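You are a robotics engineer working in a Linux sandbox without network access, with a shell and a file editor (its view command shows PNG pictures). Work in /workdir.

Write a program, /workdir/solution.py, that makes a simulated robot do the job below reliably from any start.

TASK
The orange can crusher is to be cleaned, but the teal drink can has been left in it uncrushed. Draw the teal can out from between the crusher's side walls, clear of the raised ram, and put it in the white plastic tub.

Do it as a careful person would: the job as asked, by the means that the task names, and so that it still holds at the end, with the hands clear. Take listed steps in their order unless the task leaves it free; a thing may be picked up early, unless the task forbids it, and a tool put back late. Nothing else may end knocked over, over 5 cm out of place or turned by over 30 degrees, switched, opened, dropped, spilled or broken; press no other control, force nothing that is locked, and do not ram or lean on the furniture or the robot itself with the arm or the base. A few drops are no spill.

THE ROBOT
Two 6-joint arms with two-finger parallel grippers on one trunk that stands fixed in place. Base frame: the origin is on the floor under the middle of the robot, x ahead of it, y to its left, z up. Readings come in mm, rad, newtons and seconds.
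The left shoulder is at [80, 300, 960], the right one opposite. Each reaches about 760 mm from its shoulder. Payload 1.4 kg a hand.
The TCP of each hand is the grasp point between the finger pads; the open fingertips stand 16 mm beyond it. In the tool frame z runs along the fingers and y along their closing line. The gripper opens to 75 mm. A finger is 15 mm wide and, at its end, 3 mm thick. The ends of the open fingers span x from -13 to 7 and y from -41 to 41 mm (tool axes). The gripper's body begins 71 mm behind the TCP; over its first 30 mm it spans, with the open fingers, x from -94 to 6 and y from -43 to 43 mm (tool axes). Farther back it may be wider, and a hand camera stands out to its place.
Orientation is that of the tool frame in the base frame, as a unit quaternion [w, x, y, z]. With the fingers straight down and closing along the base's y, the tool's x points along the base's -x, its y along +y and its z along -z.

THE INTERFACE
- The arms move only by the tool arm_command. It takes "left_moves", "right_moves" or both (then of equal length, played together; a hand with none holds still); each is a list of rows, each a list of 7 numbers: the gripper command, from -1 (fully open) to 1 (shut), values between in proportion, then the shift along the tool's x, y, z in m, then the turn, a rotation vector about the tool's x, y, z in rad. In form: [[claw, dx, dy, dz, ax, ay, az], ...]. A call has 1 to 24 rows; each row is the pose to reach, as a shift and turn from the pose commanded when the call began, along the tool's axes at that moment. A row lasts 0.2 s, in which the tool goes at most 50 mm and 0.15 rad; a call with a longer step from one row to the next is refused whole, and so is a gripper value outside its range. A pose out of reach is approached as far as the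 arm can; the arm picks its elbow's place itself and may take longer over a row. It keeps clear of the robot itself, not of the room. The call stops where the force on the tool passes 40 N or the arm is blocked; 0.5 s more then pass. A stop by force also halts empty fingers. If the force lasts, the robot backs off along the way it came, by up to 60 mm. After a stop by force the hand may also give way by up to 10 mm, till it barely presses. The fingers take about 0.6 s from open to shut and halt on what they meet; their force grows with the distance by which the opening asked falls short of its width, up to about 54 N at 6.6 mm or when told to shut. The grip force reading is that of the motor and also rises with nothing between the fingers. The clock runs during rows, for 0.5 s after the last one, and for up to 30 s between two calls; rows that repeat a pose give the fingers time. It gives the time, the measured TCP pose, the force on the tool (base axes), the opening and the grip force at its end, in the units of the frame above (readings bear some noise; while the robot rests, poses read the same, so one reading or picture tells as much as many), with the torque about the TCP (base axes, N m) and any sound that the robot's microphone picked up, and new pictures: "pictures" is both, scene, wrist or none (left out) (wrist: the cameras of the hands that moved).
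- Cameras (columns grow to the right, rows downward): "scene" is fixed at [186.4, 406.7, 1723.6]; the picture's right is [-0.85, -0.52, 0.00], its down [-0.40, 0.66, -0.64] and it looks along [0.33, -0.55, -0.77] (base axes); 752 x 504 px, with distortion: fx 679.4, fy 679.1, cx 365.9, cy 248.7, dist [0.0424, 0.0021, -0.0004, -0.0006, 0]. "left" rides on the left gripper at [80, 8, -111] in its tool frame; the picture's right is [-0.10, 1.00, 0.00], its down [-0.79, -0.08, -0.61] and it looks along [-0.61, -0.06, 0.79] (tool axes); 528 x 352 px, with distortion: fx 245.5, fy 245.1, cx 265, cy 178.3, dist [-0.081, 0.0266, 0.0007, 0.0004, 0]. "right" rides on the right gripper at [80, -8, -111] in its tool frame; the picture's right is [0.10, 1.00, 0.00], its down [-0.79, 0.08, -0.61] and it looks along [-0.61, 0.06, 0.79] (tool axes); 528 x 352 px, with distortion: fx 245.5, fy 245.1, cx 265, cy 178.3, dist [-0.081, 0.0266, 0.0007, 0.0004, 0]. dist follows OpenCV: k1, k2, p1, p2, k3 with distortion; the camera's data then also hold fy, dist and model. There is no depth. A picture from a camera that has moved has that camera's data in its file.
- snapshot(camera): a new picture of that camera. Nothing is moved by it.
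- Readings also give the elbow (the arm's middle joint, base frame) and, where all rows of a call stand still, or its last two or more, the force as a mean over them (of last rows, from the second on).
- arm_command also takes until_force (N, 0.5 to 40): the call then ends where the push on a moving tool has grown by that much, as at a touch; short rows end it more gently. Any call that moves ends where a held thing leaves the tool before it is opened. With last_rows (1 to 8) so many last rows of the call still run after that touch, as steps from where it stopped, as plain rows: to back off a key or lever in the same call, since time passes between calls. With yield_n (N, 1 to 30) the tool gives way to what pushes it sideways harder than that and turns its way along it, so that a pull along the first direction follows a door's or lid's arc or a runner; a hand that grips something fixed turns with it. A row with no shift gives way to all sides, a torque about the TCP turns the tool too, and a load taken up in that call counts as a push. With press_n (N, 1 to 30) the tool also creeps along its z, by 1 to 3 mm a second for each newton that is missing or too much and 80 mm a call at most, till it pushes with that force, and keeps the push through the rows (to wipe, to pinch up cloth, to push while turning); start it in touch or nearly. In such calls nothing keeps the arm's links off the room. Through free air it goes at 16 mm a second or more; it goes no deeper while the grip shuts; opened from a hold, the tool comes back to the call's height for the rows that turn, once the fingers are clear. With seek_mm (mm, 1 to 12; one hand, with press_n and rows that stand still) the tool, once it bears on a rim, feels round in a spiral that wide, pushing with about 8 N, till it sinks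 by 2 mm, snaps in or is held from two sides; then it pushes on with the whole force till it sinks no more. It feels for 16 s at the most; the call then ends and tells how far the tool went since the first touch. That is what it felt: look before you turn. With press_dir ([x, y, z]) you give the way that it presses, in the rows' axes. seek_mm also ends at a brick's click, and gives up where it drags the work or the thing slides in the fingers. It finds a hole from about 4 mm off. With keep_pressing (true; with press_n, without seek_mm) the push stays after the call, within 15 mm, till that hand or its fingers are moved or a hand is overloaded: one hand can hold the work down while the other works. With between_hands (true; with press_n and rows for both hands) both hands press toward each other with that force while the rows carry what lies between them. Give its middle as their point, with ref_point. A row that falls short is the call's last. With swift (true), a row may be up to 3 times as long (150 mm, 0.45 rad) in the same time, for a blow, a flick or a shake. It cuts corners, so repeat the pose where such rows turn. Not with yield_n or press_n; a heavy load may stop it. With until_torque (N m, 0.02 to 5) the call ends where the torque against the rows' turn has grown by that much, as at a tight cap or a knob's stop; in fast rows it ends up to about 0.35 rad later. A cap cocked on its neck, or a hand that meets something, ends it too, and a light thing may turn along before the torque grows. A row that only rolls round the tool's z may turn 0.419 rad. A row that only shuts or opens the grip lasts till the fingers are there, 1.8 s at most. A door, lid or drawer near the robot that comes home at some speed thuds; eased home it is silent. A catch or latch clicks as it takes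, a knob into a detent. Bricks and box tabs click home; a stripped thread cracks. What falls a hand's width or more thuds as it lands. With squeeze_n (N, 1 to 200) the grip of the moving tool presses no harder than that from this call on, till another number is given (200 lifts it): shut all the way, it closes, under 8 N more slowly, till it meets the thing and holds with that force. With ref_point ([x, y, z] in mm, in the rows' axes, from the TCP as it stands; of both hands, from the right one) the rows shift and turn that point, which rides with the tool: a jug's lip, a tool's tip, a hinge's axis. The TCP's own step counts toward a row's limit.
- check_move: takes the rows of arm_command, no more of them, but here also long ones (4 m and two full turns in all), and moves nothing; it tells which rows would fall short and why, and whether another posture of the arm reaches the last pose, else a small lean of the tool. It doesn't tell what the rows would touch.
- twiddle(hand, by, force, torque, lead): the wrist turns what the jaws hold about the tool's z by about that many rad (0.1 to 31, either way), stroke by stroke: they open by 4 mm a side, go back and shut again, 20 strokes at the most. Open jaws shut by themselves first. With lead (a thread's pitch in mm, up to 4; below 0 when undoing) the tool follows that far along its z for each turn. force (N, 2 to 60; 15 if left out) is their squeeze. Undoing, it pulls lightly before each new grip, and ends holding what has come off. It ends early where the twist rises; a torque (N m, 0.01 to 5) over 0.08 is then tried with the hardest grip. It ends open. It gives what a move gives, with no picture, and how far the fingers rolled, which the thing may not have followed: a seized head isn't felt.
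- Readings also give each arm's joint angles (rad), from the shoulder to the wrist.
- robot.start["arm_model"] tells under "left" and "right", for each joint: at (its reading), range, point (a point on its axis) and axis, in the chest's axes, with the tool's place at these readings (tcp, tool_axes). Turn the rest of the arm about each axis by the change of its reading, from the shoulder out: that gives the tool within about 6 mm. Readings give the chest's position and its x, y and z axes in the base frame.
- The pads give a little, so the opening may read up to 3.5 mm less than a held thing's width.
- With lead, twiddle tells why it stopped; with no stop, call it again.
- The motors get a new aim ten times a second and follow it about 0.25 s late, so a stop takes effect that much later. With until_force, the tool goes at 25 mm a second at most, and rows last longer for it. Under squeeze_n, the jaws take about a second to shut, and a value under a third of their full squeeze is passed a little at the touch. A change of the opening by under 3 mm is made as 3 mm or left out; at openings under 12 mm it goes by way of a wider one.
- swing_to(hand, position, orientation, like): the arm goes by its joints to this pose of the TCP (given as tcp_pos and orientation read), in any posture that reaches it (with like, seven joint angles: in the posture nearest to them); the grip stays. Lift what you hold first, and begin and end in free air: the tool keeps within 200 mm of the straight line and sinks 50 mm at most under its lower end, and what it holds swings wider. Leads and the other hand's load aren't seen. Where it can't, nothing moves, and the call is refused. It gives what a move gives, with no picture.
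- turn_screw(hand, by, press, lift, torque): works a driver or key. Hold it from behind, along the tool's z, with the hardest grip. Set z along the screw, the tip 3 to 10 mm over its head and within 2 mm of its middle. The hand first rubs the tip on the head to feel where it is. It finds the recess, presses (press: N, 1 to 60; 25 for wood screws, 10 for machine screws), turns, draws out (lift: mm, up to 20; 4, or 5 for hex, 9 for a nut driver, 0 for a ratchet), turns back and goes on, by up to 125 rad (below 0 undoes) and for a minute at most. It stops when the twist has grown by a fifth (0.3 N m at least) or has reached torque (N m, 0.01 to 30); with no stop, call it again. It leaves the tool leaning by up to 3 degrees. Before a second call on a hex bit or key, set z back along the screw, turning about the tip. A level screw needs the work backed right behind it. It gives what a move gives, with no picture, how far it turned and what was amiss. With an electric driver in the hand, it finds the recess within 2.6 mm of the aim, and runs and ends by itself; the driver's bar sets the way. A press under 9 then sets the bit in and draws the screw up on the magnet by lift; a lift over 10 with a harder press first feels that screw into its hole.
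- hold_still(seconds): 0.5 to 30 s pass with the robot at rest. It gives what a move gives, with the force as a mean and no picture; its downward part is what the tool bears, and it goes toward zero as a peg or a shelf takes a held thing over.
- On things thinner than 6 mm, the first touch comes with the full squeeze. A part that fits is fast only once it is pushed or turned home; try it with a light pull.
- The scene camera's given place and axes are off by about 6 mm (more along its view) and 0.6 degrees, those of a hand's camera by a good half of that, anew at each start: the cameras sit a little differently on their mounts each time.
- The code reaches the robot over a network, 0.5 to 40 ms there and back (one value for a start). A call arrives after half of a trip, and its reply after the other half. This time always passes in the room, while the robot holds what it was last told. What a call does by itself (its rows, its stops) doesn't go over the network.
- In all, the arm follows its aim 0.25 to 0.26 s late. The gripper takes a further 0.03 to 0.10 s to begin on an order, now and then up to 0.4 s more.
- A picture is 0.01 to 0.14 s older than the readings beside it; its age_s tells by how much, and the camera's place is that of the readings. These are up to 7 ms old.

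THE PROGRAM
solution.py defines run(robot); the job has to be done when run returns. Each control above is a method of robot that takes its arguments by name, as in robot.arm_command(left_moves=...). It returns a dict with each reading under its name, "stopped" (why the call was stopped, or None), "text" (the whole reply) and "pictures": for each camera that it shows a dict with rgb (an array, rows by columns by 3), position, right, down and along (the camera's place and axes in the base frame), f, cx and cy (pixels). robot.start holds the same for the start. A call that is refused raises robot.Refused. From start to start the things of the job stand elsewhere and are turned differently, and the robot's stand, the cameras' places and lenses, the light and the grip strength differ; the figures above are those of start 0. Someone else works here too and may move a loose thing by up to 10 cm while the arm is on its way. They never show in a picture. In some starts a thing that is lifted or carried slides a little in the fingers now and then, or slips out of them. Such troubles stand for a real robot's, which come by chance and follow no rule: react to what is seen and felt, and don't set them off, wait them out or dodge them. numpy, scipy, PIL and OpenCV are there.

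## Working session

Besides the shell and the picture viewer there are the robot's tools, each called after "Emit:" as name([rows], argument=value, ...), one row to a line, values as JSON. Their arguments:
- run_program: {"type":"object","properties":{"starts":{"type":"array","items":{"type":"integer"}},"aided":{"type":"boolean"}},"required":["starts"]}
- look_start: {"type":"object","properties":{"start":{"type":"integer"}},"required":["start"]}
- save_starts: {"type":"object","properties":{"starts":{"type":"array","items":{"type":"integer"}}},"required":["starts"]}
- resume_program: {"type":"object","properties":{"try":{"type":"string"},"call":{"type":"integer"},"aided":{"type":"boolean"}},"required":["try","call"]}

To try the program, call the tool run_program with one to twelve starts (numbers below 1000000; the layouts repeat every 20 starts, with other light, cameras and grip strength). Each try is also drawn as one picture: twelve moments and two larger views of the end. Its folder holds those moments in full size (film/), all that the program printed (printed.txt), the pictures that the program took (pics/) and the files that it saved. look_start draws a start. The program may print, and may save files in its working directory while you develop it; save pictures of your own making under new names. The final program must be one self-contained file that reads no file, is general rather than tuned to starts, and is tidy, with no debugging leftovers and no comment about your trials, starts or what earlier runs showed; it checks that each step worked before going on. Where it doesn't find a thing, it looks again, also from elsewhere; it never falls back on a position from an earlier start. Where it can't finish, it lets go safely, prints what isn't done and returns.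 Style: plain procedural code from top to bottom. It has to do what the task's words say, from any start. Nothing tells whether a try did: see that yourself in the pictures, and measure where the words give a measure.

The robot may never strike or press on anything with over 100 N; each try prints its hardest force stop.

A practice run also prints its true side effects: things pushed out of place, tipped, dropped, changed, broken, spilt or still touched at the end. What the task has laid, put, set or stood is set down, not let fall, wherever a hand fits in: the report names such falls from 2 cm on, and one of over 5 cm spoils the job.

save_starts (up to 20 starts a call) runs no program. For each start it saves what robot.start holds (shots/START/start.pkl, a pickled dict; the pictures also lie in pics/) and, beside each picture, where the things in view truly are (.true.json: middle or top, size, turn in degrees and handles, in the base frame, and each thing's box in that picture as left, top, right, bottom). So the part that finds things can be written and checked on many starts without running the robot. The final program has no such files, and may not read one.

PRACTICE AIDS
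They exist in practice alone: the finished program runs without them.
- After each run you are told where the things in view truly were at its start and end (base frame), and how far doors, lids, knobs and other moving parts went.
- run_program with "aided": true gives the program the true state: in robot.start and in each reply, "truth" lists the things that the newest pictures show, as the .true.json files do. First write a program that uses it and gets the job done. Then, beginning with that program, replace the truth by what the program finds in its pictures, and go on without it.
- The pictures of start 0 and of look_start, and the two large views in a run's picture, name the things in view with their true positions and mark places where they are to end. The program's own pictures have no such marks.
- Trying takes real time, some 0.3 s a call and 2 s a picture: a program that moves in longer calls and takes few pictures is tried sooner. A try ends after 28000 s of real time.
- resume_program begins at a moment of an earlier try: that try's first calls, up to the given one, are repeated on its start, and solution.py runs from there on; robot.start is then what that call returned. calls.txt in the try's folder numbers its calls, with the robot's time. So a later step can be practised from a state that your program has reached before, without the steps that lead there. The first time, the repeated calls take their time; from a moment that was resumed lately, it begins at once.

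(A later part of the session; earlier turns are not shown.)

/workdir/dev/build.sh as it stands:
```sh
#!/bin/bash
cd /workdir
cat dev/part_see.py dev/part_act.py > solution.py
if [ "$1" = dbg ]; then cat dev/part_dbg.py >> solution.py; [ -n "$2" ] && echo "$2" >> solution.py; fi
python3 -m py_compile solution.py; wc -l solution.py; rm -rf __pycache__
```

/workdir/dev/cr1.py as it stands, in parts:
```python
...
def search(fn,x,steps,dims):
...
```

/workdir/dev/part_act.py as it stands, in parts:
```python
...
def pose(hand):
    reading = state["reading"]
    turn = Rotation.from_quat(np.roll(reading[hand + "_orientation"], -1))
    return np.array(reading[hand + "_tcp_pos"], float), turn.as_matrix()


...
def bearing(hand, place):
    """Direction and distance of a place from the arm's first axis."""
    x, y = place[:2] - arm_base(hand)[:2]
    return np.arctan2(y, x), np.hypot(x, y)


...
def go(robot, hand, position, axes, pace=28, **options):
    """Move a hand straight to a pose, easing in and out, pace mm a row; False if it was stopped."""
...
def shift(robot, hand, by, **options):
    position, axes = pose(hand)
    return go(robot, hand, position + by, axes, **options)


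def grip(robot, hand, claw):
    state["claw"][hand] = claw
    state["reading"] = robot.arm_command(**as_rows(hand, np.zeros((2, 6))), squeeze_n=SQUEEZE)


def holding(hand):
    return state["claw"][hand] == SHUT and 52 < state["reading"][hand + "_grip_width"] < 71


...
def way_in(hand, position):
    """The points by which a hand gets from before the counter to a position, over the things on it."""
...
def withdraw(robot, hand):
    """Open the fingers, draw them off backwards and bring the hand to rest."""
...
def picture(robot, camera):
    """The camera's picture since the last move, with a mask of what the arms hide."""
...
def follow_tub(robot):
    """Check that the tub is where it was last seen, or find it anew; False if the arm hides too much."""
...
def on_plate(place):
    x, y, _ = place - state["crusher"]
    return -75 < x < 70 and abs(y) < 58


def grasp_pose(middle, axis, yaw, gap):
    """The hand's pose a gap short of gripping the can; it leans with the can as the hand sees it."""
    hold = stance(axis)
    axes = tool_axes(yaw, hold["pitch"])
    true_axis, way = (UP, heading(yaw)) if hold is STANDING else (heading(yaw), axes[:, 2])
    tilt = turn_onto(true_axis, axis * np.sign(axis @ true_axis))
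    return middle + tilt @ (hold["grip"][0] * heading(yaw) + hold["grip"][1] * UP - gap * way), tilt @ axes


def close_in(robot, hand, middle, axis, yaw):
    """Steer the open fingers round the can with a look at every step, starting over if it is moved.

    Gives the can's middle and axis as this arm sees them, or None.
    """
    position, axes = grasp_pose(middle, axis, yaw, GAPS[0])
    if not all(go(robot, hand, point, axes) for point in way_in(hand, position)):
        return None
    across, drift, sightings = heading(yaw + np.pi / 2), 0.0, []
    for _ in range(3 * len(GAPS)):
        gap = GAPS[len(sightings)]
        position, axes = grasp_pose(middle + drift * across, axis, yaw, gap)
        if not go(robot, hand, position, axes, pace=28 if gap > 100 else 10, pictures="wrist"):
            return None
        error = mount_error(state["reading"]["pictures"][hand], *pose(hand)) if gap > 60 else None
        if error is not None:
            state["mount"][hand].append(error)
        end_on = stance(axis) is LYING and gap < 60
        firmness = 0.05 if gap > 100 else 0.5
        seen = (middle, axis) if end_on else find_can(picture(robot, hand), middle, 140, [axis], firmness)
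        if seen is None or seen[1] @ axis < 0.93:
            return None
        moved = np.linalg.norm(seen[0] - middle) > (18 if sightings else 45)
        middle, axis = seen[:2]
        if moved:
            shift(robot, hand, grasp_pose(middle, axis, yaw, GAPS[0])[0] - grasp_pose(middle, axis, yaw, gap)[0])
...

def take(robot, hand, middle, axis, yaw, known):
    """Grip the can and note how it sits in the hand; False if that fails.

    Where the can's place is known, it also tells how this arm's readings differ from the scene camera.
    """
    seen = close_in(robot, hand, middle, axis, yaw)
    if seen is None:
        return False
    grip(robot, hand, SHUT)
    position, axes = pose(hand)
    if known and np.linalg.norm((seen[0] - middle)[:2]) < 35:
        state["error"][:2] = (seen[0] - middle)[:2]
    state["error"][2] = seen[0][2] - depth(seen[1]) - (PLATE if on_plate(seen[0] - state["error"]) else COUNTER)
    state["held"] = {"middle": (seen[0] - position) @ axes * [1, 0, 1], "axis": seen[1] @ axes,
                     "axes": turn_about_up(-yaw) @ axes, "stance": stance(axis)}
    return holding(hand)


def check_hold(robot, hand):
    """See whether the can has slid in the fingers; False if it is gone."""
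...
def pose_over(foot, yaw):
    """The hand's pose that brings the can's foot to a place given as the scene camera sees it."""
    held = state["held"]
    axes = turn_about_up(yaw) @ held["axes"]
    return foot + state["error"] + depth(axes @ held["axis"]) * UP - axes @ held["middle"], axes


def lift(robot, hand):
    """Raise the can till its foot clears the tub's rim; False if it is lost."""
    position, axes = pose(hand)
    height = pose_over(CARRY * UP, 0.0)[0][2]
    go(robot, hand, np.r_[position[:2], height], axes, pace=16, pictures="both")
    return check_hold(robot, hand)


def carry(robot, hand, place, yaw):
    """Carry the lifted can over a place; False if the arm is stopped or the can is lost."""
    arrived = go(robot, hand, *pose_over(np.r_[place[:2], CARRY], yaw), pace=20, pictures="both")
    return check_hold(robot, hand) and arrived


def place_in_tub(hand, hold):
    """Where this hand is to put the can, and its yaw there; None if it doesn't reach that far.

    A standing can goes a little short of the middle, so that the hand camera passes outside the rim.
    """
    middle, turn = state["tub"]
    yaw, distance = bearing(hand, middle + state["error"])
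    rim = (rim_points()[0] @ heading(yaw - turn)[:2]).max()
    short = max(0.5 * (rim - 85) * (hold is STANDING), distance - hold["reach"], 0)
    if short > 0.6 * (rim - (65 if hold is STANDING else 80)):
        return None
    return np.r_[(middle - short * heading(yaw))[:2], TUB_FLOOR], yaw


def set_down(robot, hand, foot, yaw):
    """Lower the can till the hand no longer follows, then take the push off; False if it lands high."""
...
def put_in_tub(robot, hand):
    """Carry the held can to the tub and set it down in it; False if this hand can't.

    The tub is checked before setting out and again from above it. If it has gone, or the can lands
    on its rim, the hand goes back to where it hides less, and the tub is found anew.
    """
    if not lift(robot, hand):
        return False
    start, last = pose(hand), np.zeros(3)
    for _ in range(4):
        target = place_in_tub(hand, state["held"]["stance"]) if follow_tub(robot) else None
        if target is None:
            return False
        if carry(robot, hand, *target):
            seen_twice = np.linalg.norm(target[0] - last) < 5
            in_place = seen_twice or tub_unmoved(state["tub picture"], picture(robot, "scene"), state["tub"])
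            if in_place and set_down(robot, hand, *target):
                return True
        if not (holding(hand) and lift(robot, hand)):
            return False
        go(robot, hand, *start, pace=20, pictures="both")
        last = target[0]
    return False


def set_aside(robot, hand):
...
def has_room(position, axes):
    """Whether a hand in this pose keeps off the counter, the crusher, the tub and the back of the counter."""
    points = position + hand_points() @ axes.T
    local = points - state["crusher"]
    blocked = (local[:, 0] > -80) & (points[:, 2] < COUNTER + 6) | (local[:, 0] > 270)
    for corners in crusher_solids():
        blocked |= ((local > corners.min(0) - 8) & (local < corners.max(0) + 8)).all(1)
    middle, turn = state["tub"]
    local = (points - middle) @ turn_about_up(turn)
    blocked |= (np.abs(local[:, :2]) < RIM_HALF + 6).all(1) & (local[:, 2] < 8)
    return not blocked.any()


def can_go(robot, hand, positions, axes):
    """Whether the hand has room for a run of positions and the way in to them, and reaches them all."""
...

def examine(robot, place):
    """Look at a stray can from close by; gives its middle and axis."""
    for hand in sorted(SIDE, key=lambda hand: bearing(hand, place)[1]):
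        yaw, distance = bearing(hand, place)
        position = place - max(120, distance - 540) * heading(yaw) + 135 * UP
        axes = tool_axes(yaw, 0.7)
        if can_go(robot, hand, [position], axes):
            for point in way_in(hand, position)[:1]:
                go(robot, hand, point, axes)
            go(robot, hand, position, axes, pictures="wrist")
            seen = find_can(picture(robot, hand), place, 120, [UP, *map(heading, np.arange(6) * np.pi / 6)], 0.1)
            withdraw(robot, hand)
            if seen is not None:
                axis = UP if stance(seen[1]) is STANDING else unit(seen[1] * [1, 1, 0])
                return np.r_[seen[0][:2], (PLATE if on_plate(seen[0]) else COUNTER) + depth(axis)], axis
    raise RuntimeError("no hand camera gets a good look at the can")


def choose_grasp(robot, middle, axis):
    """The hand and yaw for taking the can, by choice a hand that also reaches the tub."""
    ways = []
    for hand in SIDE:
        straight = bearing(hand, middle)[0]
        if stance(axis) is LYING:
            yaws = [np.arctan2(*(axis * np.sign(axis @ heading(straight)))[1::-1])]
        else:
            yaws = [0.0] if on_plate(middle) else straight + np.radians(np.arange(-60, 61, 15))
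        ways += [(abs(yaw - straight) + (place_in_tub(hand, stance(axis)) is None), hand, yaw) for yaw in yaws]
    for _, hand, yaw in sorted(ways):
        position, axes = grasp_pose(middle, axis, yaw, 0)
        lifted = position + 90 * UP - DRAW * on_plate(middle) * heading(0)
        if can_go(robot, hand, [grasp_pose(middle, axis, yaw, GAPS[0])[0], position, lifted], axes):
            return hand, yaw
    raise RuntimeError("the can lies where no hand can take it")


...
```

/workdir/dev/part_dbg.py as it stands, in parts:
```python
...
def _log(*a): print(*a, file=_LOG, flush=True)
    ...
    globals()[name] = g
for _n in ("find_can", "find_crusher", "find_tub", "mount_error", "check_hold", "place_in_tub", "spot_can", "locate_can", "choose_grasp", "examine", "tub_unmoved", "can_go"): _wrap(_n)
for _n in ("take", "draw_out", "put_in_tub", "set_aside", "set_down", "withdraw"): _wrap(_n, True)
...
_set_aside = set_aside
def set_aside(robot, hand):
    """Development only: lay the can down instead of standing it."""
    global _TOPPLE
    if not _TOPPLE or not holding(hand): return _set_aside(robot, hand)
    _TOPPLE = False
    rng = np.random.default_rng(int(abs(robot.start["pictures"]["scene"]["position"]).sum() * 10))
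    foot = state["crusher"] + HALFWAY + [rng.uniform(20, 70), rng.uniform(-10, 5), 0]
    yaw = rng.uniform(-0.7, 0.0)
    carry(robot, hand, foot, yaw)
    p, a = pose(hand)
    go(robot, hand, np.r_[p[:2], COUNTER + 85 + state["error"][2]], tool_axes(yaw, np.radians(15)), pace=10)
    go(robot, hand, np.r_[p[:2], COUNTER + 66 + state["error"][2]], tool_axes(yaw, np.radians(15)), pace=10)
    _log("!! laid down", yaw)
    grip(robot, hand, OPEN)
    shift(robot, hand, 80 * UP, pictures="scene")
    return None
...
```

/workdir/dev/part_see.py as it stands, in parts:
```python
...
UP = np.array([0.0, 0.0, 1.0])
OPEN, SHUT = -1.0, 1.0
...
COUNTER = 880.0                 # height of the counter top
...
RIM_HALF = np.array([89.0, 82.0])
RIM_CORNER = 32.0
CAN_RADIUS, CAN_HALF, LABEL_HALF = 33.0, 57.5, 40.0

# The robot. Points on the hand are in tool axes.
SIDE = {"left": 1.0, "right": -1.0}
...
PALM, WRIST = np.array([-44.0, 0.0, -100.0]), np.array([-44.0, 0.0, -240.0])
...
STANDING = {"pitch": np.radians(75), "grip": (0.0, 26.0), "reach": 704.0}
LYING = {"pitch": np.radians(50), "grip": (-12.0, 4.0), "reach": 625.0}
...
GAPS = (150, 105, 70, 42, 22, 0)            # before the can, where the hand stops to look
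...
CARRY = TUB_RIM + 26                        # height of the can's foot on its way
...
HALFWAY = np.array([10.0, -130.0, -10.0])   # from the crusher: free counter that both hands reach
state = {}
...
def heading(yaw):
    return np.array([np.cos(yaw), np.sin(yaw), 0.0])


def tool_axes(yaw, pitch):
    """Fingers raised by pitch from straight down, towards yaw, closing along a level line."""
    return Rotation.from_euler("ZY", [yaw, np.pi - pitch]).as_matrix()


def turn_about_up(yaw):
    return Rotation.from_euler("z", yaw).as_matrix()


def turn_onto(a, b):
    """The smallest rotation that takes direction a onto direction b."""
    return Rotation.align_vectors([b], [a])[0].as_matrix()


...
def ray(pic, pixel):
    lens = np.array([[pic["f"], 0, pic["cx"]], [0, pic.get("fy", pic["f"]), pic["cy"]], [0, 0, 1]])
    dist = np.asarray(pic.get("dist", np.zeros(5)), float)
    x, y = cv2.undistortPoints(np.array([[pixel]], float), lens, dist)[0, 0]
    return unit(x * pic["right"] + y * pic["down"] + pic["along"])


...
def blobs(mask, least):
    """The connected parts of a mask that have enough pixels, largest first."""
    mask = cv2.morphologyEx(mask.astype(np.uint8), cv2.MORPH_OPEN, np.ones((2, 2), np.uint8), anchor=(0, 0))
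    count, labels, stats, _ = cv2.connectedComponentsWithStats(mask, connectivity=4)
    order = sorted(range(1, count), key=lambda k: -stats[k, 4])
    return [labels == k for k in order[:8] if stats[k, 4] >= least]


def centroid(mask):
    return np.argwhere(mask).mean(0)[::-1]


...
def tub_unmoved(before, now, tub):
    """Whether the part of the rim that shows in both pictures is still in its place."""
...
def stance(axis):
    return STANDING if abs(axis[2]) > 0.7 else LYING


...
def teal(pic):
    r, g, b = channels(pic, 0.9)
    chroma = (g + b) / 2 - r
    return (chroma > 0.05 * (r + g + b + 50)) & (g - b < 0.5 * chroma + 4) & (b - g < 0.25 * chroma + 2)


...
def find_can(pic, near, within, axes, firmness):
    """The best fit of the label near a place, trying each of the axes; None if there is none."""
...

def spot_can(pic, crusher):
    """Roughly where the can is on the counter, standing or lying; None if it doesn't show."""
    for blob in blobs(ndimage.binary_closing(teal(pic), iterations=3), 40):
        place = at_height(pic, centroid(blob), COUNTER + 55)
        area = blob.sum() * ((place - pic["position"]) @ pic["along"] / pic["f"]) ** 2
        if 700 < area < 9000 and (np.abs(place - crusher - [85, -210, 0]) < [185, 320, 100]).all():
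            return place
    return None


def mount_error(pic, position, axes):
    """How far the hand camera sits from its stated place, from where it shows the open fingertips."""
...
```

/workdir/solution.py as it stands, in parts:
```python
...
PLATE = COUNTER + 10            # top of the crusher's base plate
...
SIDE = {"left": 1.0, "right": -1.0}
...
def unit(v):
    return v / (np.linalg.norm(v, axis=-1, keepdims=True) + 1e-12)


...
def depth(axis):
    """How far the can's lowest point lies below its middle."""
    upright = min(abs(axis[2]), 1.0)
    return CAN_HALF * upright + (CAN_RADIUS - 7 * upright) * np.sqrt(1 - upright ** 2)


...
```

```bash
cd /workdir; python3 - <<'E'
p='dev/part_act.py'; s=open(p).read()
def sub(a,b,new):
    global s
    i=s.index(a); j=s.index(b,i) if b else len(s)
    s=s[:i]+new+s[j:]
sub('def carry(robot, hand, place, yaw):','def place_in_tub','''def carry(robot, hand, place, yaw):
    """Carry the lifted can over a place; False if the arm is stopped or the can is lost."""
    position, axes = pose_over(np.r_[place[:2], CARRY], yaw)
    x, y, _ = np.abs(position - pose(hand)[0])
    if hand == "left" and x > 0.65 * y:     # the straight way would take the wrist too near the lever
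        go(robot, hand, *pose_over(np.r_[(state["crusher"] + HALFWAY)[:2], CARRY], 0.0), pace=20)
    arrived = go(robot, hand, position, axes, pace=20, pictures="both")
    return check_hold(robot, hand) and arrived


''')
sub('    if not lift(robot, hand):\n        return False\n    start, last','def set_aside','''    if not lift(robot, hand):
        return False
    start, last = held_place(hand), np.zeros(3)
    for _ in range(4):
        target = place_in_tub(hand, state["held"]["stance"]) if follow_tub(robot) else None
        if target is None:
            return False
        if carry(robot, hand, *target):
            seen_twice = np.linalg.norm(target[0] - last) < 5
            in_place = seen_twice or tub_unmoved(state["tub picture"], picture(robot, "scene"), state["tub"])
            if in_place and set_down(robot, hand, *target):
                return True
        if not (holding(hand) and lift(robot, hand) and carry(robot, hand, start, state["held"]["yaw"])):
            return False
        last = target[0]
    return False


''')
s=s.replace('''"axes": turn_about_up(-yaw) @ axes, "stance": stance(axis)}
    return holding(hand)
''','''"axes": axes, "yaw": yaw, "stance": stance(axis)}
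    return holding(hand)


def held_place(hand):
    """The middle of the held can, as the scene camera would see it."""
    position, axes = pose(hand)
    return position + axes @ state["held"]["middle"] - state["error"]
''')
s=s.replace('''    position, axes = pose(hand)
    middle = position + axes @ state["held"]["middle"] - state["error"]
    if not on_plate(middle):''','''    middle = held_place(hand)
    if not on_plate(middle):''')
s=s.replace('''axes = turn_about_up(yaw) @ held["axes"]''','''axes = turn_about_up(yaw - held["yaw"]) @ held["axes"]''')
s=s.replace("end_on = stance(axis) is LYING and gap < 60","end_on = stance(axis) is LYING")
s=s.replace('''    middle, turn = state["tub"]
    local = (points - middle) @ turn_about_up(turn)
    blocked |= (np.abs(local[:, :2]) < RIM_HALF + 6).all(1) & (local[:, 2] < 8)
    return not blocked.any()
''','''    middle, turn = state["tub"]
    local = (points - middle) @ turn_about_up(turn)
    blocked |= (np.abs(local[:, :2]) < RIM_HALF + 6).all(1) & (local[:, 2] < 8)
    wrist, lever = position + np.linspace(PALM, WRIST, 8) @ axes.T, state["crusher"] + np.linspace(*LEVER, 15)
    return not blocked.any() and np.linalg.norm(wrist[:, None] - lever, axis=-1).min() > 95
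''')
s=s.replace("keeps off the counter, the crusher, the tub and the back of the counter","keeps off the counter, the things at its back, the crusher and the tub")
open(p,'w').write(s)
p='dev/part_see.py'; s=open(p).read()
s=s.replace("CAN_RADIUS, CAN_HALF, LABEL_HALF = 33.0, 57.5, 40.0\n","CAN_RADIUS, CAN_HALF, LABEL_HALF = 33.0, 57.5, 40.0\nLEVER = np.array([[65.0, 0.0, 127.0], [-34.0, 0.0, 400.0]])     # its ends, from the can's spot in the crusher\n")
open(p,'w').write(s)
p='dev/part_dbg.py'; s=open(p).read()
sub('    foot = state["crusher"] + HALFWAY + [rng','    grip(robot, hand, OPEN)\n    shift','''    foot = state["crusher"] + HALFWAY + [rng.uniform(0, 20), rng.uniform(-20, -5), 0]
    yaw = rng.uniform(-0.25, 0.25)
    carry(robot, hand, foot, 0.0)
    p, a = pose(hand)
    a = tool_axes(yaw, np.radians(38)) @ turn_about_up(rng.uniform(-0.4, 0.4))
    go(robot, hand, np.r_[p[:2], COUNTER + 100 + state["error"][2]], a, pace=10)
    go(robot, hand, np.r_[p[:2], COUNTER + 88 + state["error"][2]], a, pace=10)
    _log("!! laid down", yaw)
''')
open(p,'w').write(s)
E
dev/build.sh dbg '_TOPPLE = True'
```

```text
918 solution.py
```

Emit:
run_program(starts=[7,16,27,36], aided=true)

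```text
start 7: the program ran to its end; ended at 80 s after 56 calls; force stops 0; side effects: none; picture: runs/011_start7/film.png
truly, at the start (base frame, mm): empty drink can middle [515.0, 180.0, 947.0], turned 0.0 degrees; food tub middle [638.0, -165.0, 912.0], turned 66.0 degrees; empty tonic bottle middle [550.0, -451.0, 970.0], turned 118.0 degrees; bottle crusher stop button middle [536.0, 500.0, 820.0], slid to -0.0 (shut 0.0, open 4.0); bottle crusher crush button middle [536.0, 580.0, 820.0], slid to -0.0 (shut 0.0, open 4.0); can crusher lever middle [524.0, 180.0, 1168.0], turned to -0.0 degrees (shut 0.0, open 95.0); empty ale bottle middle [828.0, -346.0, 992.0], turned -28.0 degrees
truly, at the end (base frame, mm): empty drink can middle [619.0, -172.0, 917.0], turned -77.0 degrees; food tub middle [628.0, -164.0, 912.0], turned 62.0 degrees; empty tonic bottle middle [550.0, -451.0, 970.0], turned 118.0 degrees; can crusher lever middle [524.0, 180.0, 1168.0], turned to -0.0 degrees (shut 0.0, open 95.0)
truly, parts that move: bottle crusher stop button slides from 0 (shut) to 4 (open) mm: -0 at the start, -0 to -0 on the way, -0 at the end; bottle crusher crush button slides from 0 (shut) to 4 (open) mm: -0 at the start, -0 to -0 on the way, -0 at the end; can crusher lever turns from 0 (shut) to 95 (open) degrees: -0 at the start, -0 to -0 on the way, -0 at the end
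The teal can is in the tub.

start 16: the program ran to its end; ended at 88 s after 59 calls; force stops 0; side effects: none; picture: runs/011_start16/film.png
truly, at the start (base frame, mm): empty drink can middle [515.0, 130.0, 947.0], turned 0.0 degrees; food tub middle [604.0, -211.0, 912.0], turned 20.0 degrees; bottle crusher stop button middle [536.0, 450.0, 820.0], slid to -0.0 (shut 0.0, open 4.0); empty tonic bottle middle [550.0, -501.0, 970.0], turned 118.0 degrees; bottle crusher crush button middle [536.0, 530.0, 820.0], slid to -0.0 (shut 0.0, open 4.0); can crusher lever middle [524.0, 130.0, 1168.0], turned to -0.0 degrees (shut 0.0, open 95.0); bottle crusher lid middle [671.0, 570.0, 940.0], turned to -0.0 degrees (shut 0.0, open 95.0); empty drink can middle [839.0, -252.0, 937.0], turned 8.0 degrees
truly, at the end (base frame, mm): empty drink can middle [604.0, -209.0, 917.0], turned -81.0 degrees; food tub middle [606.0, -211.0, 912.0], turned 20.0 degrees; empty tonic bottle middle [550.0, -501.0, 970.0], turned 118.0 degrees; bottle crusher stop button middle [536.0, 450.0, 820.0], slid to -0.0 (shut 0.0, open 4.0); can crusher lever middle [524.0, 130.0, 1168.0], turned to -0.0 degrees (shut 0.0, open 95.0); bottle crusher crush button middle [536.0, 530.0, 820.0], slid to -0.0 (shut 0.0, open 4.0); bottle crusher lid middle [671.0, 570.0, 940.0], turned to -0.0 degrees (shut 0.0, open 95.0)
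truly, parts that move: bottle crusher stop button slides from 0 (shut) to 4 (open) mm: -0 at the start, -0 to -0 on the way, -0 at the end; bottle crusher crush button slides from 0 (shut) to 4 (open) mm: -0 at the start, -0 to -0 on the way, -0 at the end; can crusher lever turns from 0 (shut) to 95 (open) degrees: -0 at the start, -0 to -0 on the way, -0 at the end; bottle crusher lid turns from 0 (shut) to 95 (open) degrees: -0 at the start, -0 to -0 on the way, -0 at the end
The teal can is in the tub.

start 27: the program ran to its end; ended at 112 s after 75 calls; force stops 0; side effects: none; picture: runs/011_start27/film.png
truly, at the start (base frame, mm): empty drink can middle [515.0, 180.0, 947.0], turned 0.0 degrees; food tub middle [638.0, -165.0, 912.0], turned 66.0 degrees; empty tonic bottle middle [550.0, -451.0, 970.0], turned 118.0 degrees; bottle crusher stop button middle [536.0, 500.0, 820.0], slid to -0.0 (shut 0.0, open 4.0); bottle crusher crush button middle [536.0, 580.0, 820.0], slid to -0.0 (shut 0.0, open 4.0); can crusher lever middle [524.0, 180.0, 1168.0], turned to -0.0 degrees (shut 0.0, open 95.0); bottle crusher lid middle [671.0, 620.0, 940.0], turned to -0.0 degrees (shut 0.0, open 95.0); empty ale bottle middle [828.0, -346.0, 992.0], turned -28.0 degrees
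truly, at the end (base frame, mm): empty drink can middle [649.0, -153.0, 917.0], turned -72.0 degrees; food tub middle [646.0, -159.0, 912.0], turned 63.0 degrees; empty tonic bottle middle [550.0, -451.0, 970.0], turned 118.0 degrees; can crusher lever middle [524.0, 180.0, 1168.0], turned to -0.0 degrees (shut 0.0, open 95.0); bottle crusher stop button middle [536.0, 500.0, 820.0], slid to -0.0 (shut 0.0, open 4.0); bottle crusher crush button middle [536.0, 580.0, 820.0], slid to -0.0 (shut 0.0, open 4.0)
truly, parts that move: bottle crusher stop button slides from 0 (shut) to 4 (open) mm: -0 at the start, -0 to -0 on the way, -0 at the end; bottle crusher crush button slides from 0 (shut) to 4 (open) mm: -0 at the start, -0 to -0 on the way, -0 at the end; can crusher lever turns from 0 (shut) to 95 (open) degrees: -0 at the start, -0 to -0 on the way, -0 at the end; bottle crusher lid turns from 0 (shut) to 95 (open) degrees: -0 at the start, -0 to -0 on the way, -0 at the end
The teal can is in the tub.

start 36: the program ran to its end; ended at 130 s after 93 calls; force stops 0; side effects: none; picture: runs/011_start36/film.png
truly, at the start (base frame, mm): empty drink can middle [515.0, 130.0, 947.0], turned 0.0 degrees; food tub middle [604.0, -211.0, 912.0], turned 20.0 degrees; bottle crusher stop button middle [536.0, 450.0, 820.0], slid to -0.0 (shut 0.0, open 4.0); empty tonic bottle middle [550.0, -501.0, 970.0], turned 118.0 degrees; bottle crusher crush button middle [536.0, 530.0, 820.0], slid to -0.0 (shut 0.0, open 4.0); can crusher lever middle [524.0, 130.0, 1168.0], turned to -0.0 degrees (shut 0.0, open 95.0); bottle crusher lid middle [671.0, 570.0, 940.0], turned to -0.0 degrees (shut 0.0, open 95.0); empty drink can middle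 [839.0, -252.0, 937.0], turned 8.0 degrees
truly, at the end (base frame, mm): empty drink can middle [607.0, -211.0, 917.0], turned 100.0 degrees; food tub middle [606.0, -211.0, 912.0], turned 20.0 degrees; empty tonic bottle middle [550.0, -501.0, 970.0], turned 118.0 degrees; can crusher lever middle [524.0, 130.0, 1168.0], turned to -0.0 degrees (shut 0.0, open 95.0)
truly, parts that move: bottle crusher stop button slides from 0 (shut) to 4 (open) mm: -0 at the start, -0 to -0 on the way, -0 at the end; bottle crusher crush button slides from 0 (shut) to 4 (open) mm: -0 at the start, -0 to -0 on the way, -0 at the end; can crusher lever turns from 0 (shut) to 95 (open) degrees: -0 at the start, -0 to -0 on the way, -0 at the end; bottle crusher lid turns from 0 (shut) to 95 (open) degrees: -0 at the start, -0 to -0 on the way, -0 at the end
The teal can is in the tub.
```

```bash
cd /workdir; for s in 7 27 36; do echo "=== $s"; sed -n '/laid down/,$p' runs/011_start$s/log.txt | grep "> examine\|> choose\|> take\|set_down [TF]\|put_in_tub [TF]\|STOP\|heard\|T:can" | sed 's/^[0-9].*T:can/can/; s/\.[0-9]\b//g; s/{.*//' | uniq | cut -c1-90 | tr '\n' ';'; echo; done;  sed -n '/## set_down right/,/withdraw None/p' runs/011_start7/log.txt | cut -c1-130
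```

```text
=== 7
can [532, 35, 913] 90 T:tub [638, -165, 912] 0;   > examine ([559  20 913. ] [1.  0 0. ]) ;   > choose_grasp (right 0.10) ;can [532, 35, 913] 90 T:tub [638, -165, 912] 0;can [534, 34, 913] 90 T:tub [638, -165, 912] 0;can [539, 23, 913] 90 T:tub [638, -165, 912] 0;can [539, 25, 913] 90 T:tub [638, -165, 912] 0;   > take True ;can [540, 22, 997] 90 T:tub [638, -165, 912] 0;can [619, -166, 1004] 90 T:tub [638, -165, 912] 0;   > set_down True ;   > put_in_tub True ;can [619, -172, 917] 90 T:tub [628, -164, 912] 0;
=== 27
can [502, 34, 913] 90 T:tub [638, -165, 912] 0;   > examine ([529  37 913. ] [-0.88  0.47  0.  ]) ;   > choose_grasp (left -0.49) ;can [502, 34, 913] 90 T:tub [638, -165, 912] 0;can [504, 33, 913] 90 T:tub [638, -165, 912] 0;can [516, 13, 912] 90 T:tub [638, -165, 912] 0;can [533, -83, 913] 90 T:tub [638, -165, 912] 0;can [531, -78, 913] 90 T:tub [638, -165, 912] 0;   > take False ;can [532, -79, 913] 90 T:tub [638, -165, 912] 0;   > examine ([518 -94 913. ] [ 0   0.43 -0.  ]) ;   > choose_grasp (right 0.45) ;can [532, -79, 913] 90 T:tub [638, -165, 912] 0;can [537, -81, 913] 90 T:tub [639, -165, 912] 0;can [539, -82, 913] 90 T:tub [640, -165, 912] 0;   > take True ;can [542, -81, 989] 97 T:tub [648, -167, 912] 0;can [659, -153, 1016] 94 T:tub [648, -167, 912] 0;   > set_down True ;   > put_in_tub True ;can [649, -153, 917] 90 T:tub [646, -159, 912] 0;
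=== 36
can [571, -24, 913] 90 T:tub [604, -211, 912] 0;   > examine ([585 -23 913. ] [ 0.95 -0.31  0.  ]) ;   > choose_grasp (left -0.32) ;can [571, -24, 913] 90 T:tub [604, -211, 912] 0;   > take True ;can [570, -26, 995] 91 T:tub [604, -211, 912] 0;   > put_in_tub False ;can [520, -4, 997] 91 T:tub [604, -211, 912] 0;   > set_down True ;can [520, -1, 913] 90 T:tub [604, -211, 912] 0;   > examine ([529  -0.  913. ] [ 1.   -0.01  0.  ]) ;   > choose_grasp (right -0.01) ;can [520, -1, 913] 90 T:tub [604, -211, 912] 0;can [521, 0, 913] 90 T:tub [604, -211, 912] 0;can [522, 4, 913] 90 T:tub [604, -211, 912] 0;   > take True ;can [523, 9, 987] 91 T:tub [604, -211, 912] 0;can [604, -211, 1012] 89 T:tub [604, -211, 912] 0;   > set_down True ;   > put_in_tub True ;can [607, -211, 917] 90 T:tub [606, -211, 912] 0;
## set_down right [ 644. -160.  884.] 0.23
42  r t62.4 by [  0.9  -2.8 -22. ] at [ 629.  -169.5  993. ] miss [0.6 0.2 6.3] F [3. 2. 2.] w 63.7/12
43  r t63.7 by [ -0.6  -0.2 -22. ] at [ 629.6 -170.9  969.8] miss [ 1.2 -1.2 -1.2] F [3. 1. 2.] w 63.7/12
44  r t65.0 by [ -1.2   1.2 -22. ] at [ 630.  -171.1  954.9] miss [ 1.6 -1.4  7.1] F [-1.  0.  1.] w 63.7/12
45  r t66.4 by [ -1.6   1.4 -17.6] at [ 627.4 -169.5  935.8] miss [-1.   0.2 -1.5] F [-5. -1.  1.] w 63.7/12
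46  r t67.4 by [ 1.  -0.2 -8. ] at [ 627.6 -170.6  928.1] miss [-0.8 -0.9  0.3] F [-1. -0.  2.] w 63.7/12
47  r t68.3 by [ 0.8  0.9 -8. ] at [ 629.5 -169.8  922.6] miss [ 1.1 -0.1  2.5] F [2. 0. 3.] w 63.7/12
48  r t69.2 by [-1.1  0.1 -8. ] at [ 633.9 -168.5  920.9] miss [5.5 1.2 6.3] F [1. 0. 3.] w 63.7/12
49  r t70.2 by [-5.5 -1.2 -8. ] at [ 633.2 -168.3  919.9] miss [4.8 1.4 7. ] F [-5. -1.  1.] w 63.7/11
50  r t71.2 by [ 0.   0.  12.6] at [ 630.4 -169.5  921.1] miss [ -2.8  -1.2 -11.4] F [6. 0. 2.] w 63.7/11
   > set_down True 
   > put_in_tub True 
## withdraw right
51  r t72.3 by [0. 0. 0.] at [ 629.1 -169.4  919.4] miss [-1.3  0.1 -1.7] F [-2. -1.  1.] w 74.6/0
52  r t74.2 by [-44.9 -10.2  63.5] at [ 583.6 -179.6  970.2] miss [ -0.6   0.  -12.7] F [8. 1. 1.] w 74.6/0
53  r t75.6 by [ 0.   0.  89.8] at [ 579.1 -181.7 1065.7] miss [-4.5 -2.1  5.7] F [-10.  -2.  -5.] w 74.6/0
54  r t77.1 by [-129.3  -28.7   -5.7] at [ 453.5 -210.4 1059.1] miss [ 3.7 -0.  -0.9] F [6. 0. 2.] w 74.6/0
55  r t80.4 by [-183.5 -269.6 -129.1] at [ 267.9 -477.   928.9] miss [-2.1  3.  -1.1] F [-4.  4. -3.] w 74.6/0
   > withdraw None 
```

```bash
cd /workdir; for s in 7 16 27 36; do python3 - $s <<'E'
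import sys,re,numpy as np
np.set_printoptions(precision=0,suppress=True)
L=open(f'runs/011_start{sys.argv[1]}/log.txt').read().splitlines()
v=lambda s:np.array(s.replace(',',' ').split(),float)
for i,l in enumerate(L):
    if '> examine' in l:
        j=max(k for k in range(i) if '> find_can' in L[k]); fit=v(re.search(r'\[(.*?)\]',L[j]).group(1)); tcp=v(re.search(r' at \[(.*?)\]',L[j-1]).group(1)); true=v(re.search(r'T:can \[(.*?)\]',L[j-1]).group(1))
        d=(fit-tcp)[:2]; d/=np.linalg.norm(d); cam=tcp+np.r_[-133*d,33]
        pl=cam+(fit-cam)*(913-cam[2])/(fit[2]-cam[2])
        print(L[j-1].split()[1],'fit-true',fit-true,'plane-true',pl-true,L[j][-8:])
E
done
```

```text
l fit-true [ 27. -15.   4.] plane-true [ 33. -18.   0.] ] 0.92) 
r fit-true [ 11.  -0. -21.] plane-true [-12. -14.   0.] ] 0.82) 
l fit-true [27.  4. 27.] plane-true [ 69. -13.   0.] ] 0.93) 
r fit-true [-13. -15.  20.] plane-true [13. -5.  0.] ] 1.00) 
r fit-true [ 14.   0. -32.] plane-true [-18. -16.   0.] ] 0.81) 
r fit-true [  9.   1. -27.] plane-true [-17. -15.   0.] ] 0.76) 
```

```bash
cd /workdir; python3 - <<'E'
p='dev/part_see.py'; s=open(p).read()
s=s.replace('''def spot_can(pic, crusher):''','''def line_up(pic, near, axis):
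    """Correct a lying can's place sideways, which is all that a look along its axis tells."""
    across = np.cross(UP, axis)
    for blob in blobs(teal(pic), 150):
        way = ray(pic, centroid(blob))
        miss = pic["position"] + way * ((near - pic["position"]) @ way) - near
        if np.linalg.norm(miss) < 80:
            return near + (miss @ across) * across
    return near


def spot_can(pic, crusher):''')
open(p,'w').write(s)
p='dev/part_act.py'; s=open(p).read()
i=s.index("def close_in("); j=s.index("def take(")
s=s[:i]+'''def sight(robot, hand, middle, axis, gap):
    """The can's middle and axis as the hand camera shows them from a gap before it, or None."""
    error = mount_error(state["reading"]["pictures"][hand], *pose(hand)) if gap > 60 else None
    if error is not None:
        state["mount"][hand].append(error)
    pic = picture(robot, hand)
    if stance(axis) is LYING:
        return (line_up(pic, middle, axis) if gap > 60 else middle), axis
    seen = find_can(pic, middle, 140, [axis], 0.05 if gap > 100 else 0.5)
    return seen[:2] if seen is not None and seen[1] @ axis > 0.93 else None


def close_in(robot, hand, middle, axis, yaw):
    """Steer the open fingers round the can with a look at every step, starting over if it is moved.

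    The can seems to drift as the arm stretches, and the aim leads that drift.
    Gives the can's middle and axis as this arm sees them, or None.
    """
    position, axes = grasp_pose(middle, axis, yaw, GAPS[0])
    if not all(go(robot, hand, point, axes) for point in way_in(hand, position)):
        return None
    across, drift, sightings = heading(yaw + np.pi / 2), 0.0, []
    for _ in range(3 * len(GAPS)):
        gap = GAPS[len(sightings)]
        position, axes = grasp_pose(middle + drift * across, axis, yaw, gap)
        arrived = go(robot, hand, position, axes, pace=28 if gap > 100 else 10, pictures="wrist")
        seen = sight(robot, hand, middle, axis, gap) if arrived else None
        if seen is None:
            return None
        moved = np.linalg.norm(seen[0] - middle) > (18 if sightings else 45)
        middle, axis = seen
        if moved:
            shift(robot, hand, (gap - GAPS[0]) * approach(axis, yaw))
            drift, sightings = 0.0, []
            continue
        if gap == 0:
            return seen
        sightings.append(middle)
        if len(sightings) > 2:
            slope = (middle - sightings[-3]) @ across / (GAPS[len(sightings) - 3] - gap)
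            drift = np.clip(slope, -0.08, 0.08) * gap
    return None


'''+s[j:]
i=s.index("def grasp_pose("); j=s.index("def sight(")
s=s[:i]+'''def approach(axis, yaw):
    """The way the fingers come at the can: level if it stands, slanting down if it lies."""
    return heading(yaw) if stance(axis) is STANDING else tool_axes(yaw, LYING["pitch"])[:, 2]


def grasp_pose(middle, axis, yaw, gap):
    """The hand's pose a gap short of gripping the can; it leans with the can as the hand sees it."""
    hold = stance(axis)
    true_axis = UP if hold is STANDING else heading(yaw)
    tilt = turn_onto(true_axis, axis * np.sign(axis @ true_axis))
    offset = hold["grip"][0] * heading(yaw) + hold["grip"][1] * UP - gap * approach(axis, yaw)
    return middle + tilt @ offset, tilt @ tool_axes(yaw, hold["pitch"])


'''+s[j:]
open(p,'w').write(s)
p='dev/part_dbg.py'; s=open(p).read()
s=s.replace('"locate_can"','"line_up"')
open(p,'w').write(s)
E
dev/build.sh dbg '_TOPPLE = True'
```

```text
941 solution.py
```

Emit:
run_program(starts=[27,47,56,46], aided=true)

```text
start 27: the program ran to its end; ended at 124 s after 88 calls; force stops 0; side effects: none; picture: runs/012_start27/film.png
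truly, at the start (base frame, mm): empty drink can middle [515.0, 180.0, 947.0], turned 0.0 degrees; food tub middle [638.0, -165.0, 912.0], turned 66.0 degrees; empty tonic bottle middle [550.0, -451.0, 970.0], turned 118.0 degrees; bottle crusher stop button middle [536.0, 500.0, 820.0], slid to -0.0 (shut 0.0, open 4.0); bottle crusher crush button middle [536.0, 580.0, 820.0], slid to -0.0 (shut 0.0, open 4.0); can crusher lever middle [524.0, 180.0, 1168.0], turned to -0.0 degrees (shut 0.0, open 95.0); bottle crusher lid middle [671.0, 620.0, 940.0], turned to -0.0 degrees (shut 0.0, open 95.0); empty ale bottle middle [828.0, -346.0, 992.0], turned -28.0 degrees
truly, at the end (base frame, mm): empty drink can middle [624.0, -164.0, 917.0], turned 108.0 degrees; food tub middle [627.0, -162.0, 912.0], turned 63.0 degrees; empty tonic bottle middle [550.0, -451.0, 970.0], turned 118.0 degrees; can crusher lever middle [524.0, 180.0, 1168.0], turned to -0.0 degrees (shut 0.0, open 95.0); bottle crusher stop button middle [536.0, 500.0, 820.0], slid to -0.0 (shut 0.0, open 4.0); bottle crusher crush button middle [536.0, 580.0, 820.0], slid to -0.0 (shut 0.0, open 4.0)
truly, parts that move: bottle crusher stop button slides from 0 (shut) to 4 (open) mm: -0 at the start, -0 to -0 on the way, -0 at the end; bottle crusher crush button slides from 0 (shut) to 4 (open) mm: -0 at the start, -0 to -0 on the way, -0 at the end; can crusher lever turns from 0 (shut) to 95 (open) degrees: -0 at the start, -0 to -0 on the way, -0 at the end; bottle crusher lid turns from 0 (shut) to 95 (open) degrees: -0 at the start, -0 to -0 on the way, -0 at the end
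The teal can is in the tub.

start 47: the program ran to its end; ended at 42 s after 29 calls; force stops 0; side effects: none; picture: runs/012_start47/film.png
truly, at the start (base frame, mm): empty drink can middle [515.0, 180.0, 947.0], turned 0.0 degrees; food tub middle [638.0, -165.0, 912.0], turned 66.0 degrees; empty tonic bottle middle [550.0, -451.0, 970.0], turned 118.0 degrees; bottle crusher stop button middle [536.0, 500.0, 820.0], slid to -0.0 (shut 0.0, open 4.0); bottle crusher crush button middle [536.0, 580.0, 820.0], slid to -0.0 (shut 0.0, open 4.0); can crusher lever middle [524.0, 180.0, 1168.0], turned to -0.0 degrees (shut 0.0, open 95.0); empty ale bottle middle [828.0, -346.0, 992.0], turned -28.0 degrees
truly, at the end (base frame, mm): empty drink can middle [520.0, 46.0, 913.0], turned 81.0 degrees; food tub middle [638.0, -165.0, 912.0], turned 66.0 degrees; empty tonic bottle middle [550.0, -451.0, 970.0], turned 118.0 degrees; can crusher lever middle [524.0, 180.0, 1168.0], turned to -0.0 degrees (shut 0.0, open 95.0)
truly, parts that move: bottle crusher stop button slides from 0 (shut) to 4 (open) mm: -0 at the start, -0 to -0 on the way, -0 at the end; bottle crusher crush button slides from 0 (shut) to 4 (open) mm: -0 at the start, -0 to -0 on the way, -0 at the end; can crusher lever turns from 0 (shut) to 95 (open) degrees: -0 at the start, -0 to -0 on the way, -0 at the end
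Not done: the teal can is not in the tub, as the can lies where no hand can take it.

start 56: the program ran to its end; ended at 48 s after 34 calls; force stops 0; side effects: empty drink can was let fall 5 cm into its place; picture: runs/012_start56/film.png
truly, at the start (base frame, mm): empty drink can middle [515.0, 130.0, 947.0], turned 0.0 degrees; food tub middle [604.0, -211.0, 912.0], turned 20.0 degrees; bottle crusher stop button middle [536.0, 450.0, 820.0], slid to -0.0 (shut 0.0, open 4.0); empty tonic bottle middle [550.0, -501.0, 970.0], turned 118.0 degrees; bottle crusher crush button middle [536.0, 530.0, 820.0], slid to -0.0 (shut 0.0, open 4.0); can crusher lever middle [524.0, 130.0, 1168.0], turned to -0.0 degrees (shut 0.0, open 95.0); bottle crusher lid middle [671.0, 570.0, 940.0], turned to -0.0 degrees (shut 0.0, open 95.0); empty drink can middle [839.0, -252.0, 937.0], turned 8.0 degrees
truly, at the end (base frame, mm): empty drink can middle [565.0, -26.0, 913.0], turned 89.0 degrees; food tub middle [604.0, -211.0, 912.0], turned 20.0 degrees; empty tonic bottle middle [550.0, -501.0, 970.0], turned 118.0 degrees; bottle crusher stop button middle [536.0, 450.0, 820.0], slid to -0.0 (shut 0.0, open 4.0); can crusher lever middle [524.0, 130.0, 1168.0], turned to -0.0 degrees (shut 0.0, open 95.0); bottle crusher crush button middle [536.0, 530.0, 820.0], slid to -0.0 (shut 0.0, open 4.0); bottle crusher lid middle [671.0, 570.0, 940.0], turned to -0.0 degrees (shut 0.0, open 95.0)
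truly, parts that move: bottle crusher stop button slides from 0 (shut) to 4 (open) mm: -0 at the start, -0 to -0 on the way, -0 at the end; bottle crusher crush button slides from 0 (shut) to 4 (open) mm: -0 at the start, -0 to -0 on the way, -0 at the end; can crusher lever turns from 0 (shut) to 95 (open) degrees: -0 at the start, -0 to -0 on the way, -0 at the end; bottle crusher lid turns from 0 (shut) to 95 (open) degrees: -0 at the start, -0 to -0 on the way, -0 at the end
Not done: the teal can is not in the tub, as the can lies where no hand can take it.

start 46: the program ran to its end; ended at 82 s after 57 calls; force stops 0; side effects: none; picture: runs/012_start46/film.png
truly, at the start (base frame, mm): empty drink can middle [515.0, 130.0, 947.0], turned 0.0 degrees; food tub middle [570.0, -214.0, 912.0], turned 124.0 degrees; bottle crusher stop button middle [536.0, 450.0, 820.0], slid to -0.0 (shut 0.0, open 4.0); empty tonic bottle middle [550.0, -501.0, 970.0], turned 118.0 degrees; bottle crusher crush button middle [536.0, 530.0, 820.0], slid to -0.0 (shut 0.0, open 4.0); can crusher lever middle [524.0, 130.0, 1168.0], turned to -0.0 degrees (shut 0.0, open 95.0); bottle crusher lid middle [671.0, 570.0, 940.0], turned to -0.0 degrees (shut 0.0, open 95.0); empty drink can middle [839.0, -252.0, 937.0], turned 8.0 degrees; empty ale bottle middle [828.0, -396.0, 992.0], turned -28.0 degrees
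truly, at the end (base frame, mm): empty drink can middle [561.0, -227.0, 917.0], turned -84.0 degrees; food tub middle [561.0, -224.0, 912.0], turned 123.0 degrees; empty tonic bottle middle [550.0, -501.0, 970.0], turned 118.0 degrees; bottle crusher stop button middle [536.0, 450.0, 820.0], slid to -0.0 (shut 0.0, open 4.0); can crusher lever middle [524.0, 130.0, 1168.0], turned to -0.0 degrees (shut 0.0, open 95.0); bottle crusher crush button middle [536.0, 530.0, 820.0], slid to -0.0 (shut 0.0, open 4.0); bottle crusher lid middle [671.0, 570.0, 940.0], turned to -0.0 degrees (shut 0.0, open 95.0)
truly, parts that move: bottle crusher stop button slides from 0 (shut) to 4 (open) mm: -0 at the start, -0 to -0 on the way, -0 at the end; bottle crusher crush button slides from 0 (shut) to 4 (open) mm: -0 at the start, -0 to -0 on the way, -0 at the end; can crusher lever turns from 0 (shut) to 95 (open) degrees: -0 at the start, -0 to -0 on the way, -0 at the end; bottle crusher lid turns from 0 (shut) to 95 (open) degrees: -0 at the start, -0 to -0 on the way, -0 at the end
The teal can is in the tub.
```

```bash
cd /workdir; for s in 27 46 47 56; do echo "=== $s"; sed -n '/laid down/,$p' runs/012_start$s/log.txt | grep "> examine\|> choose\|> take\|line_up\|can_go\|check_move\|set_down [TF]\|put_in_tub [TF]\|STOP\|heard\|T:can" | sed 's/^[0-9].*T:can/can/; s/T:tub.*//; s/\.[0-9]\b/./g; s/{.*//; s/^ *> //' | uniq | cut -c1-250 | tr '\n' ';'; echo; done
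```

```text
=== 27
can [511., 34., 913.] 90 ;25 check_move every row is in reach;can_go True ;can [511., 34., 913.] 90 ;examine ([556.  27. 913. ] [-0.88  0.48  0.  ]) ;30 check_move every row is in reach;can_go True ;choose_grasp (left -0.50) ;can [511., 34., 913.] 90 ;line_up [553.  21. 913. ] ;can [511., 34., 913.] 90 ;line_up [551.   16. 913. ] ;can [511., 34., 913.] 90 ;line_up [551.  17. 913. ] ;can [517., 33., 913.] 90 ;can [522., 35., 913.] 90 ;can [523., 37., 913.] 90 ;take True ;can [524., 40., 988.] 92 ;put_in_tub False ;can [495., 56., 1006.] 90 ;set_down True ;can [493., 56., 913.] 90 ;59 check_move every row is in reach;can_go True ;can [493., 56., 913.] 90 ;examine ([514.  45. 913. ] [1.   0.07 0.  ]) ;64 check_move every row is in reach;can_go True ;choose_grasp (right 0.07) ;can [493., 56., 913.] 90 ;line_up [514.  51. 913. ] ;can [493., 56., 913.] 90 ;line_up [514.  54. 913. ] ;can [493., 56., 913.] 90 ;line_up [514.  54. 913. ] ;can [493., 56., 913.] 90 ;take True ;can [495., 60., 997.] 90 ;can [619., -163., 1013.] 89 ;set_down True ;put_in_tub True ;can [624., -164., 917.] 90 ;
=== 46
can [535., -4., 913.] 90 ;25 check_move every row is in reach;can_go True ;can [535., -4., 913.] 90 ;examine ([538.  -2. 913. ] [ 0.92  0.39 -0.  ]) ;31 check_move every row is in reach;can_go True ;choose_grasp (right 0.40) ;can [535., -4., 913.] 90 ;line_up [540.   -5. 913. ] ;can [535., -4., 913.] 90 ;line_up [540.   -5. 913. ] ;can [535., -4., 913.] 90 ;line_up [540.   -5. 913. ] ;can [535., -4., 913.] 90 ;take True ;can [536., -3., 990.] 91 ;can [564., -220., 1007.] 90 ;set_down True ;put_in_tub True ;can [561., -227., 917.] 90 ;
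=== 47
can [520., 46., 913.] 90 ;25 check_move every row is in reach;can_go True ;can [520., 46., 913.] 90 ;examine ([525.  53. 913. ] [-0.84  0.54  0.  ]) ;can_go False ;
=== 56
can [565., -26., 913.] 90 ;25 check_move every row is in reach;can_go True ;can [565., -26., 913.] 90 ;examine ([617. -10. 913. ] [-0.99  0.14 -0.  ]) ;33 check_move right hand would fall short: row 5 (row 5: the arm is stretched; short by 40. mm and 0. rad; no clear posture reaches the last pose from here; it does with the tool turned by [0.087, -0.192, 0.14] rad about the base axes);can_go False ;34 check_move left hand would fall short: row 5 (row 5: the arm is stretched; short by 7. mm and 0. rad; another posture of the arm reaches the last pose);can_go False ;
```

```bash
cd /workdir; grep -h "spot_can \[" runs/012_start{27,46,47,56}/log.txt runs/011_start*/log.txt | head -20 | tr '\n' ' '; python3 - <<'E'
p='dev/part_act.py'; s=open(p).read()
i=s.index("def examine("); j=s.index("def choose_grasp(")
s=s[:i]+'''def examine(robot, place):
    """Look at a stray can from close by; gives its middle and axis."""
    for hand in sorted(SIDE, key=lambda hand: bearing(hand, place)[1]):
        yaw, distance = bearing(hand, place)
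        position, axes = place - max(120, distance - 540) * heading(yaw) + 135 * UP, tool_axes(yaw, 0.7)
        if not can_go(robot, hand, [position], axes):
            continue
        for point in way_in(hand, position)[:1]:
            go(robot, hand, point, axes)
        go(robot, hand, position, axes, pictures="wrist")
        seen = find_can(picture(robot, hand), place, 120, [UP, *map(heading, np.arange(6) * np.pi / 6)], 0.1)
        withdraw(robot, hand)
        if seen is not None:
            middle = (seen[0] + place) / 2
            axis = UP if stance(seen[1]) is STANDING else unit(seen[1] * [1, 1, 0])
            return np.r_[middle[:2], (PLATE if on_plate(middle) else COUNTER) + depth(axis)], axis
    raise RuntimeError("no hand camera gets a good look at the can")


'''+s[j:]
open(p,'w').write(s)
E
dev/build.sh; awk 'length>120{print FILENAME": "FNR": "length}' solution.py; python3 -m pyflakes solution.py 2>&1 | head
```

```text
   > spot_can [508.   25.2 935. ]     > spot_can [488.   44.1 935. ]     > spot_can [ 626.7 -161.1  935. ]     > spot_can [535.5  -0.6 935. ]     > spot_can [ 563.3 -225.6  935. ]     > spot_can [492.3  55.1 935. ]     > spot_can [560.5 -31.6 935. ]     > spot_can [573.1 -20.5 935. ]     > spot_can [ 602.6 -218.9  935. ]     > spot_can [497.7  23.8 935. ]     > spot_can [529.3 -84.8 935. ]     > spot_can [ 652. -151.  935.]     > spot_can [580.9 -26.3 935. ]     > spot_can [526.8  -0.9 935. ]     > spot_can [ 615.1 -210.4  935. ]     > spot_can [514.5  50.7 935. ]     > spot_can [ 630.2 -156.8  935. ]  846 solution.py
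python3.13: No module named pyflakes
```

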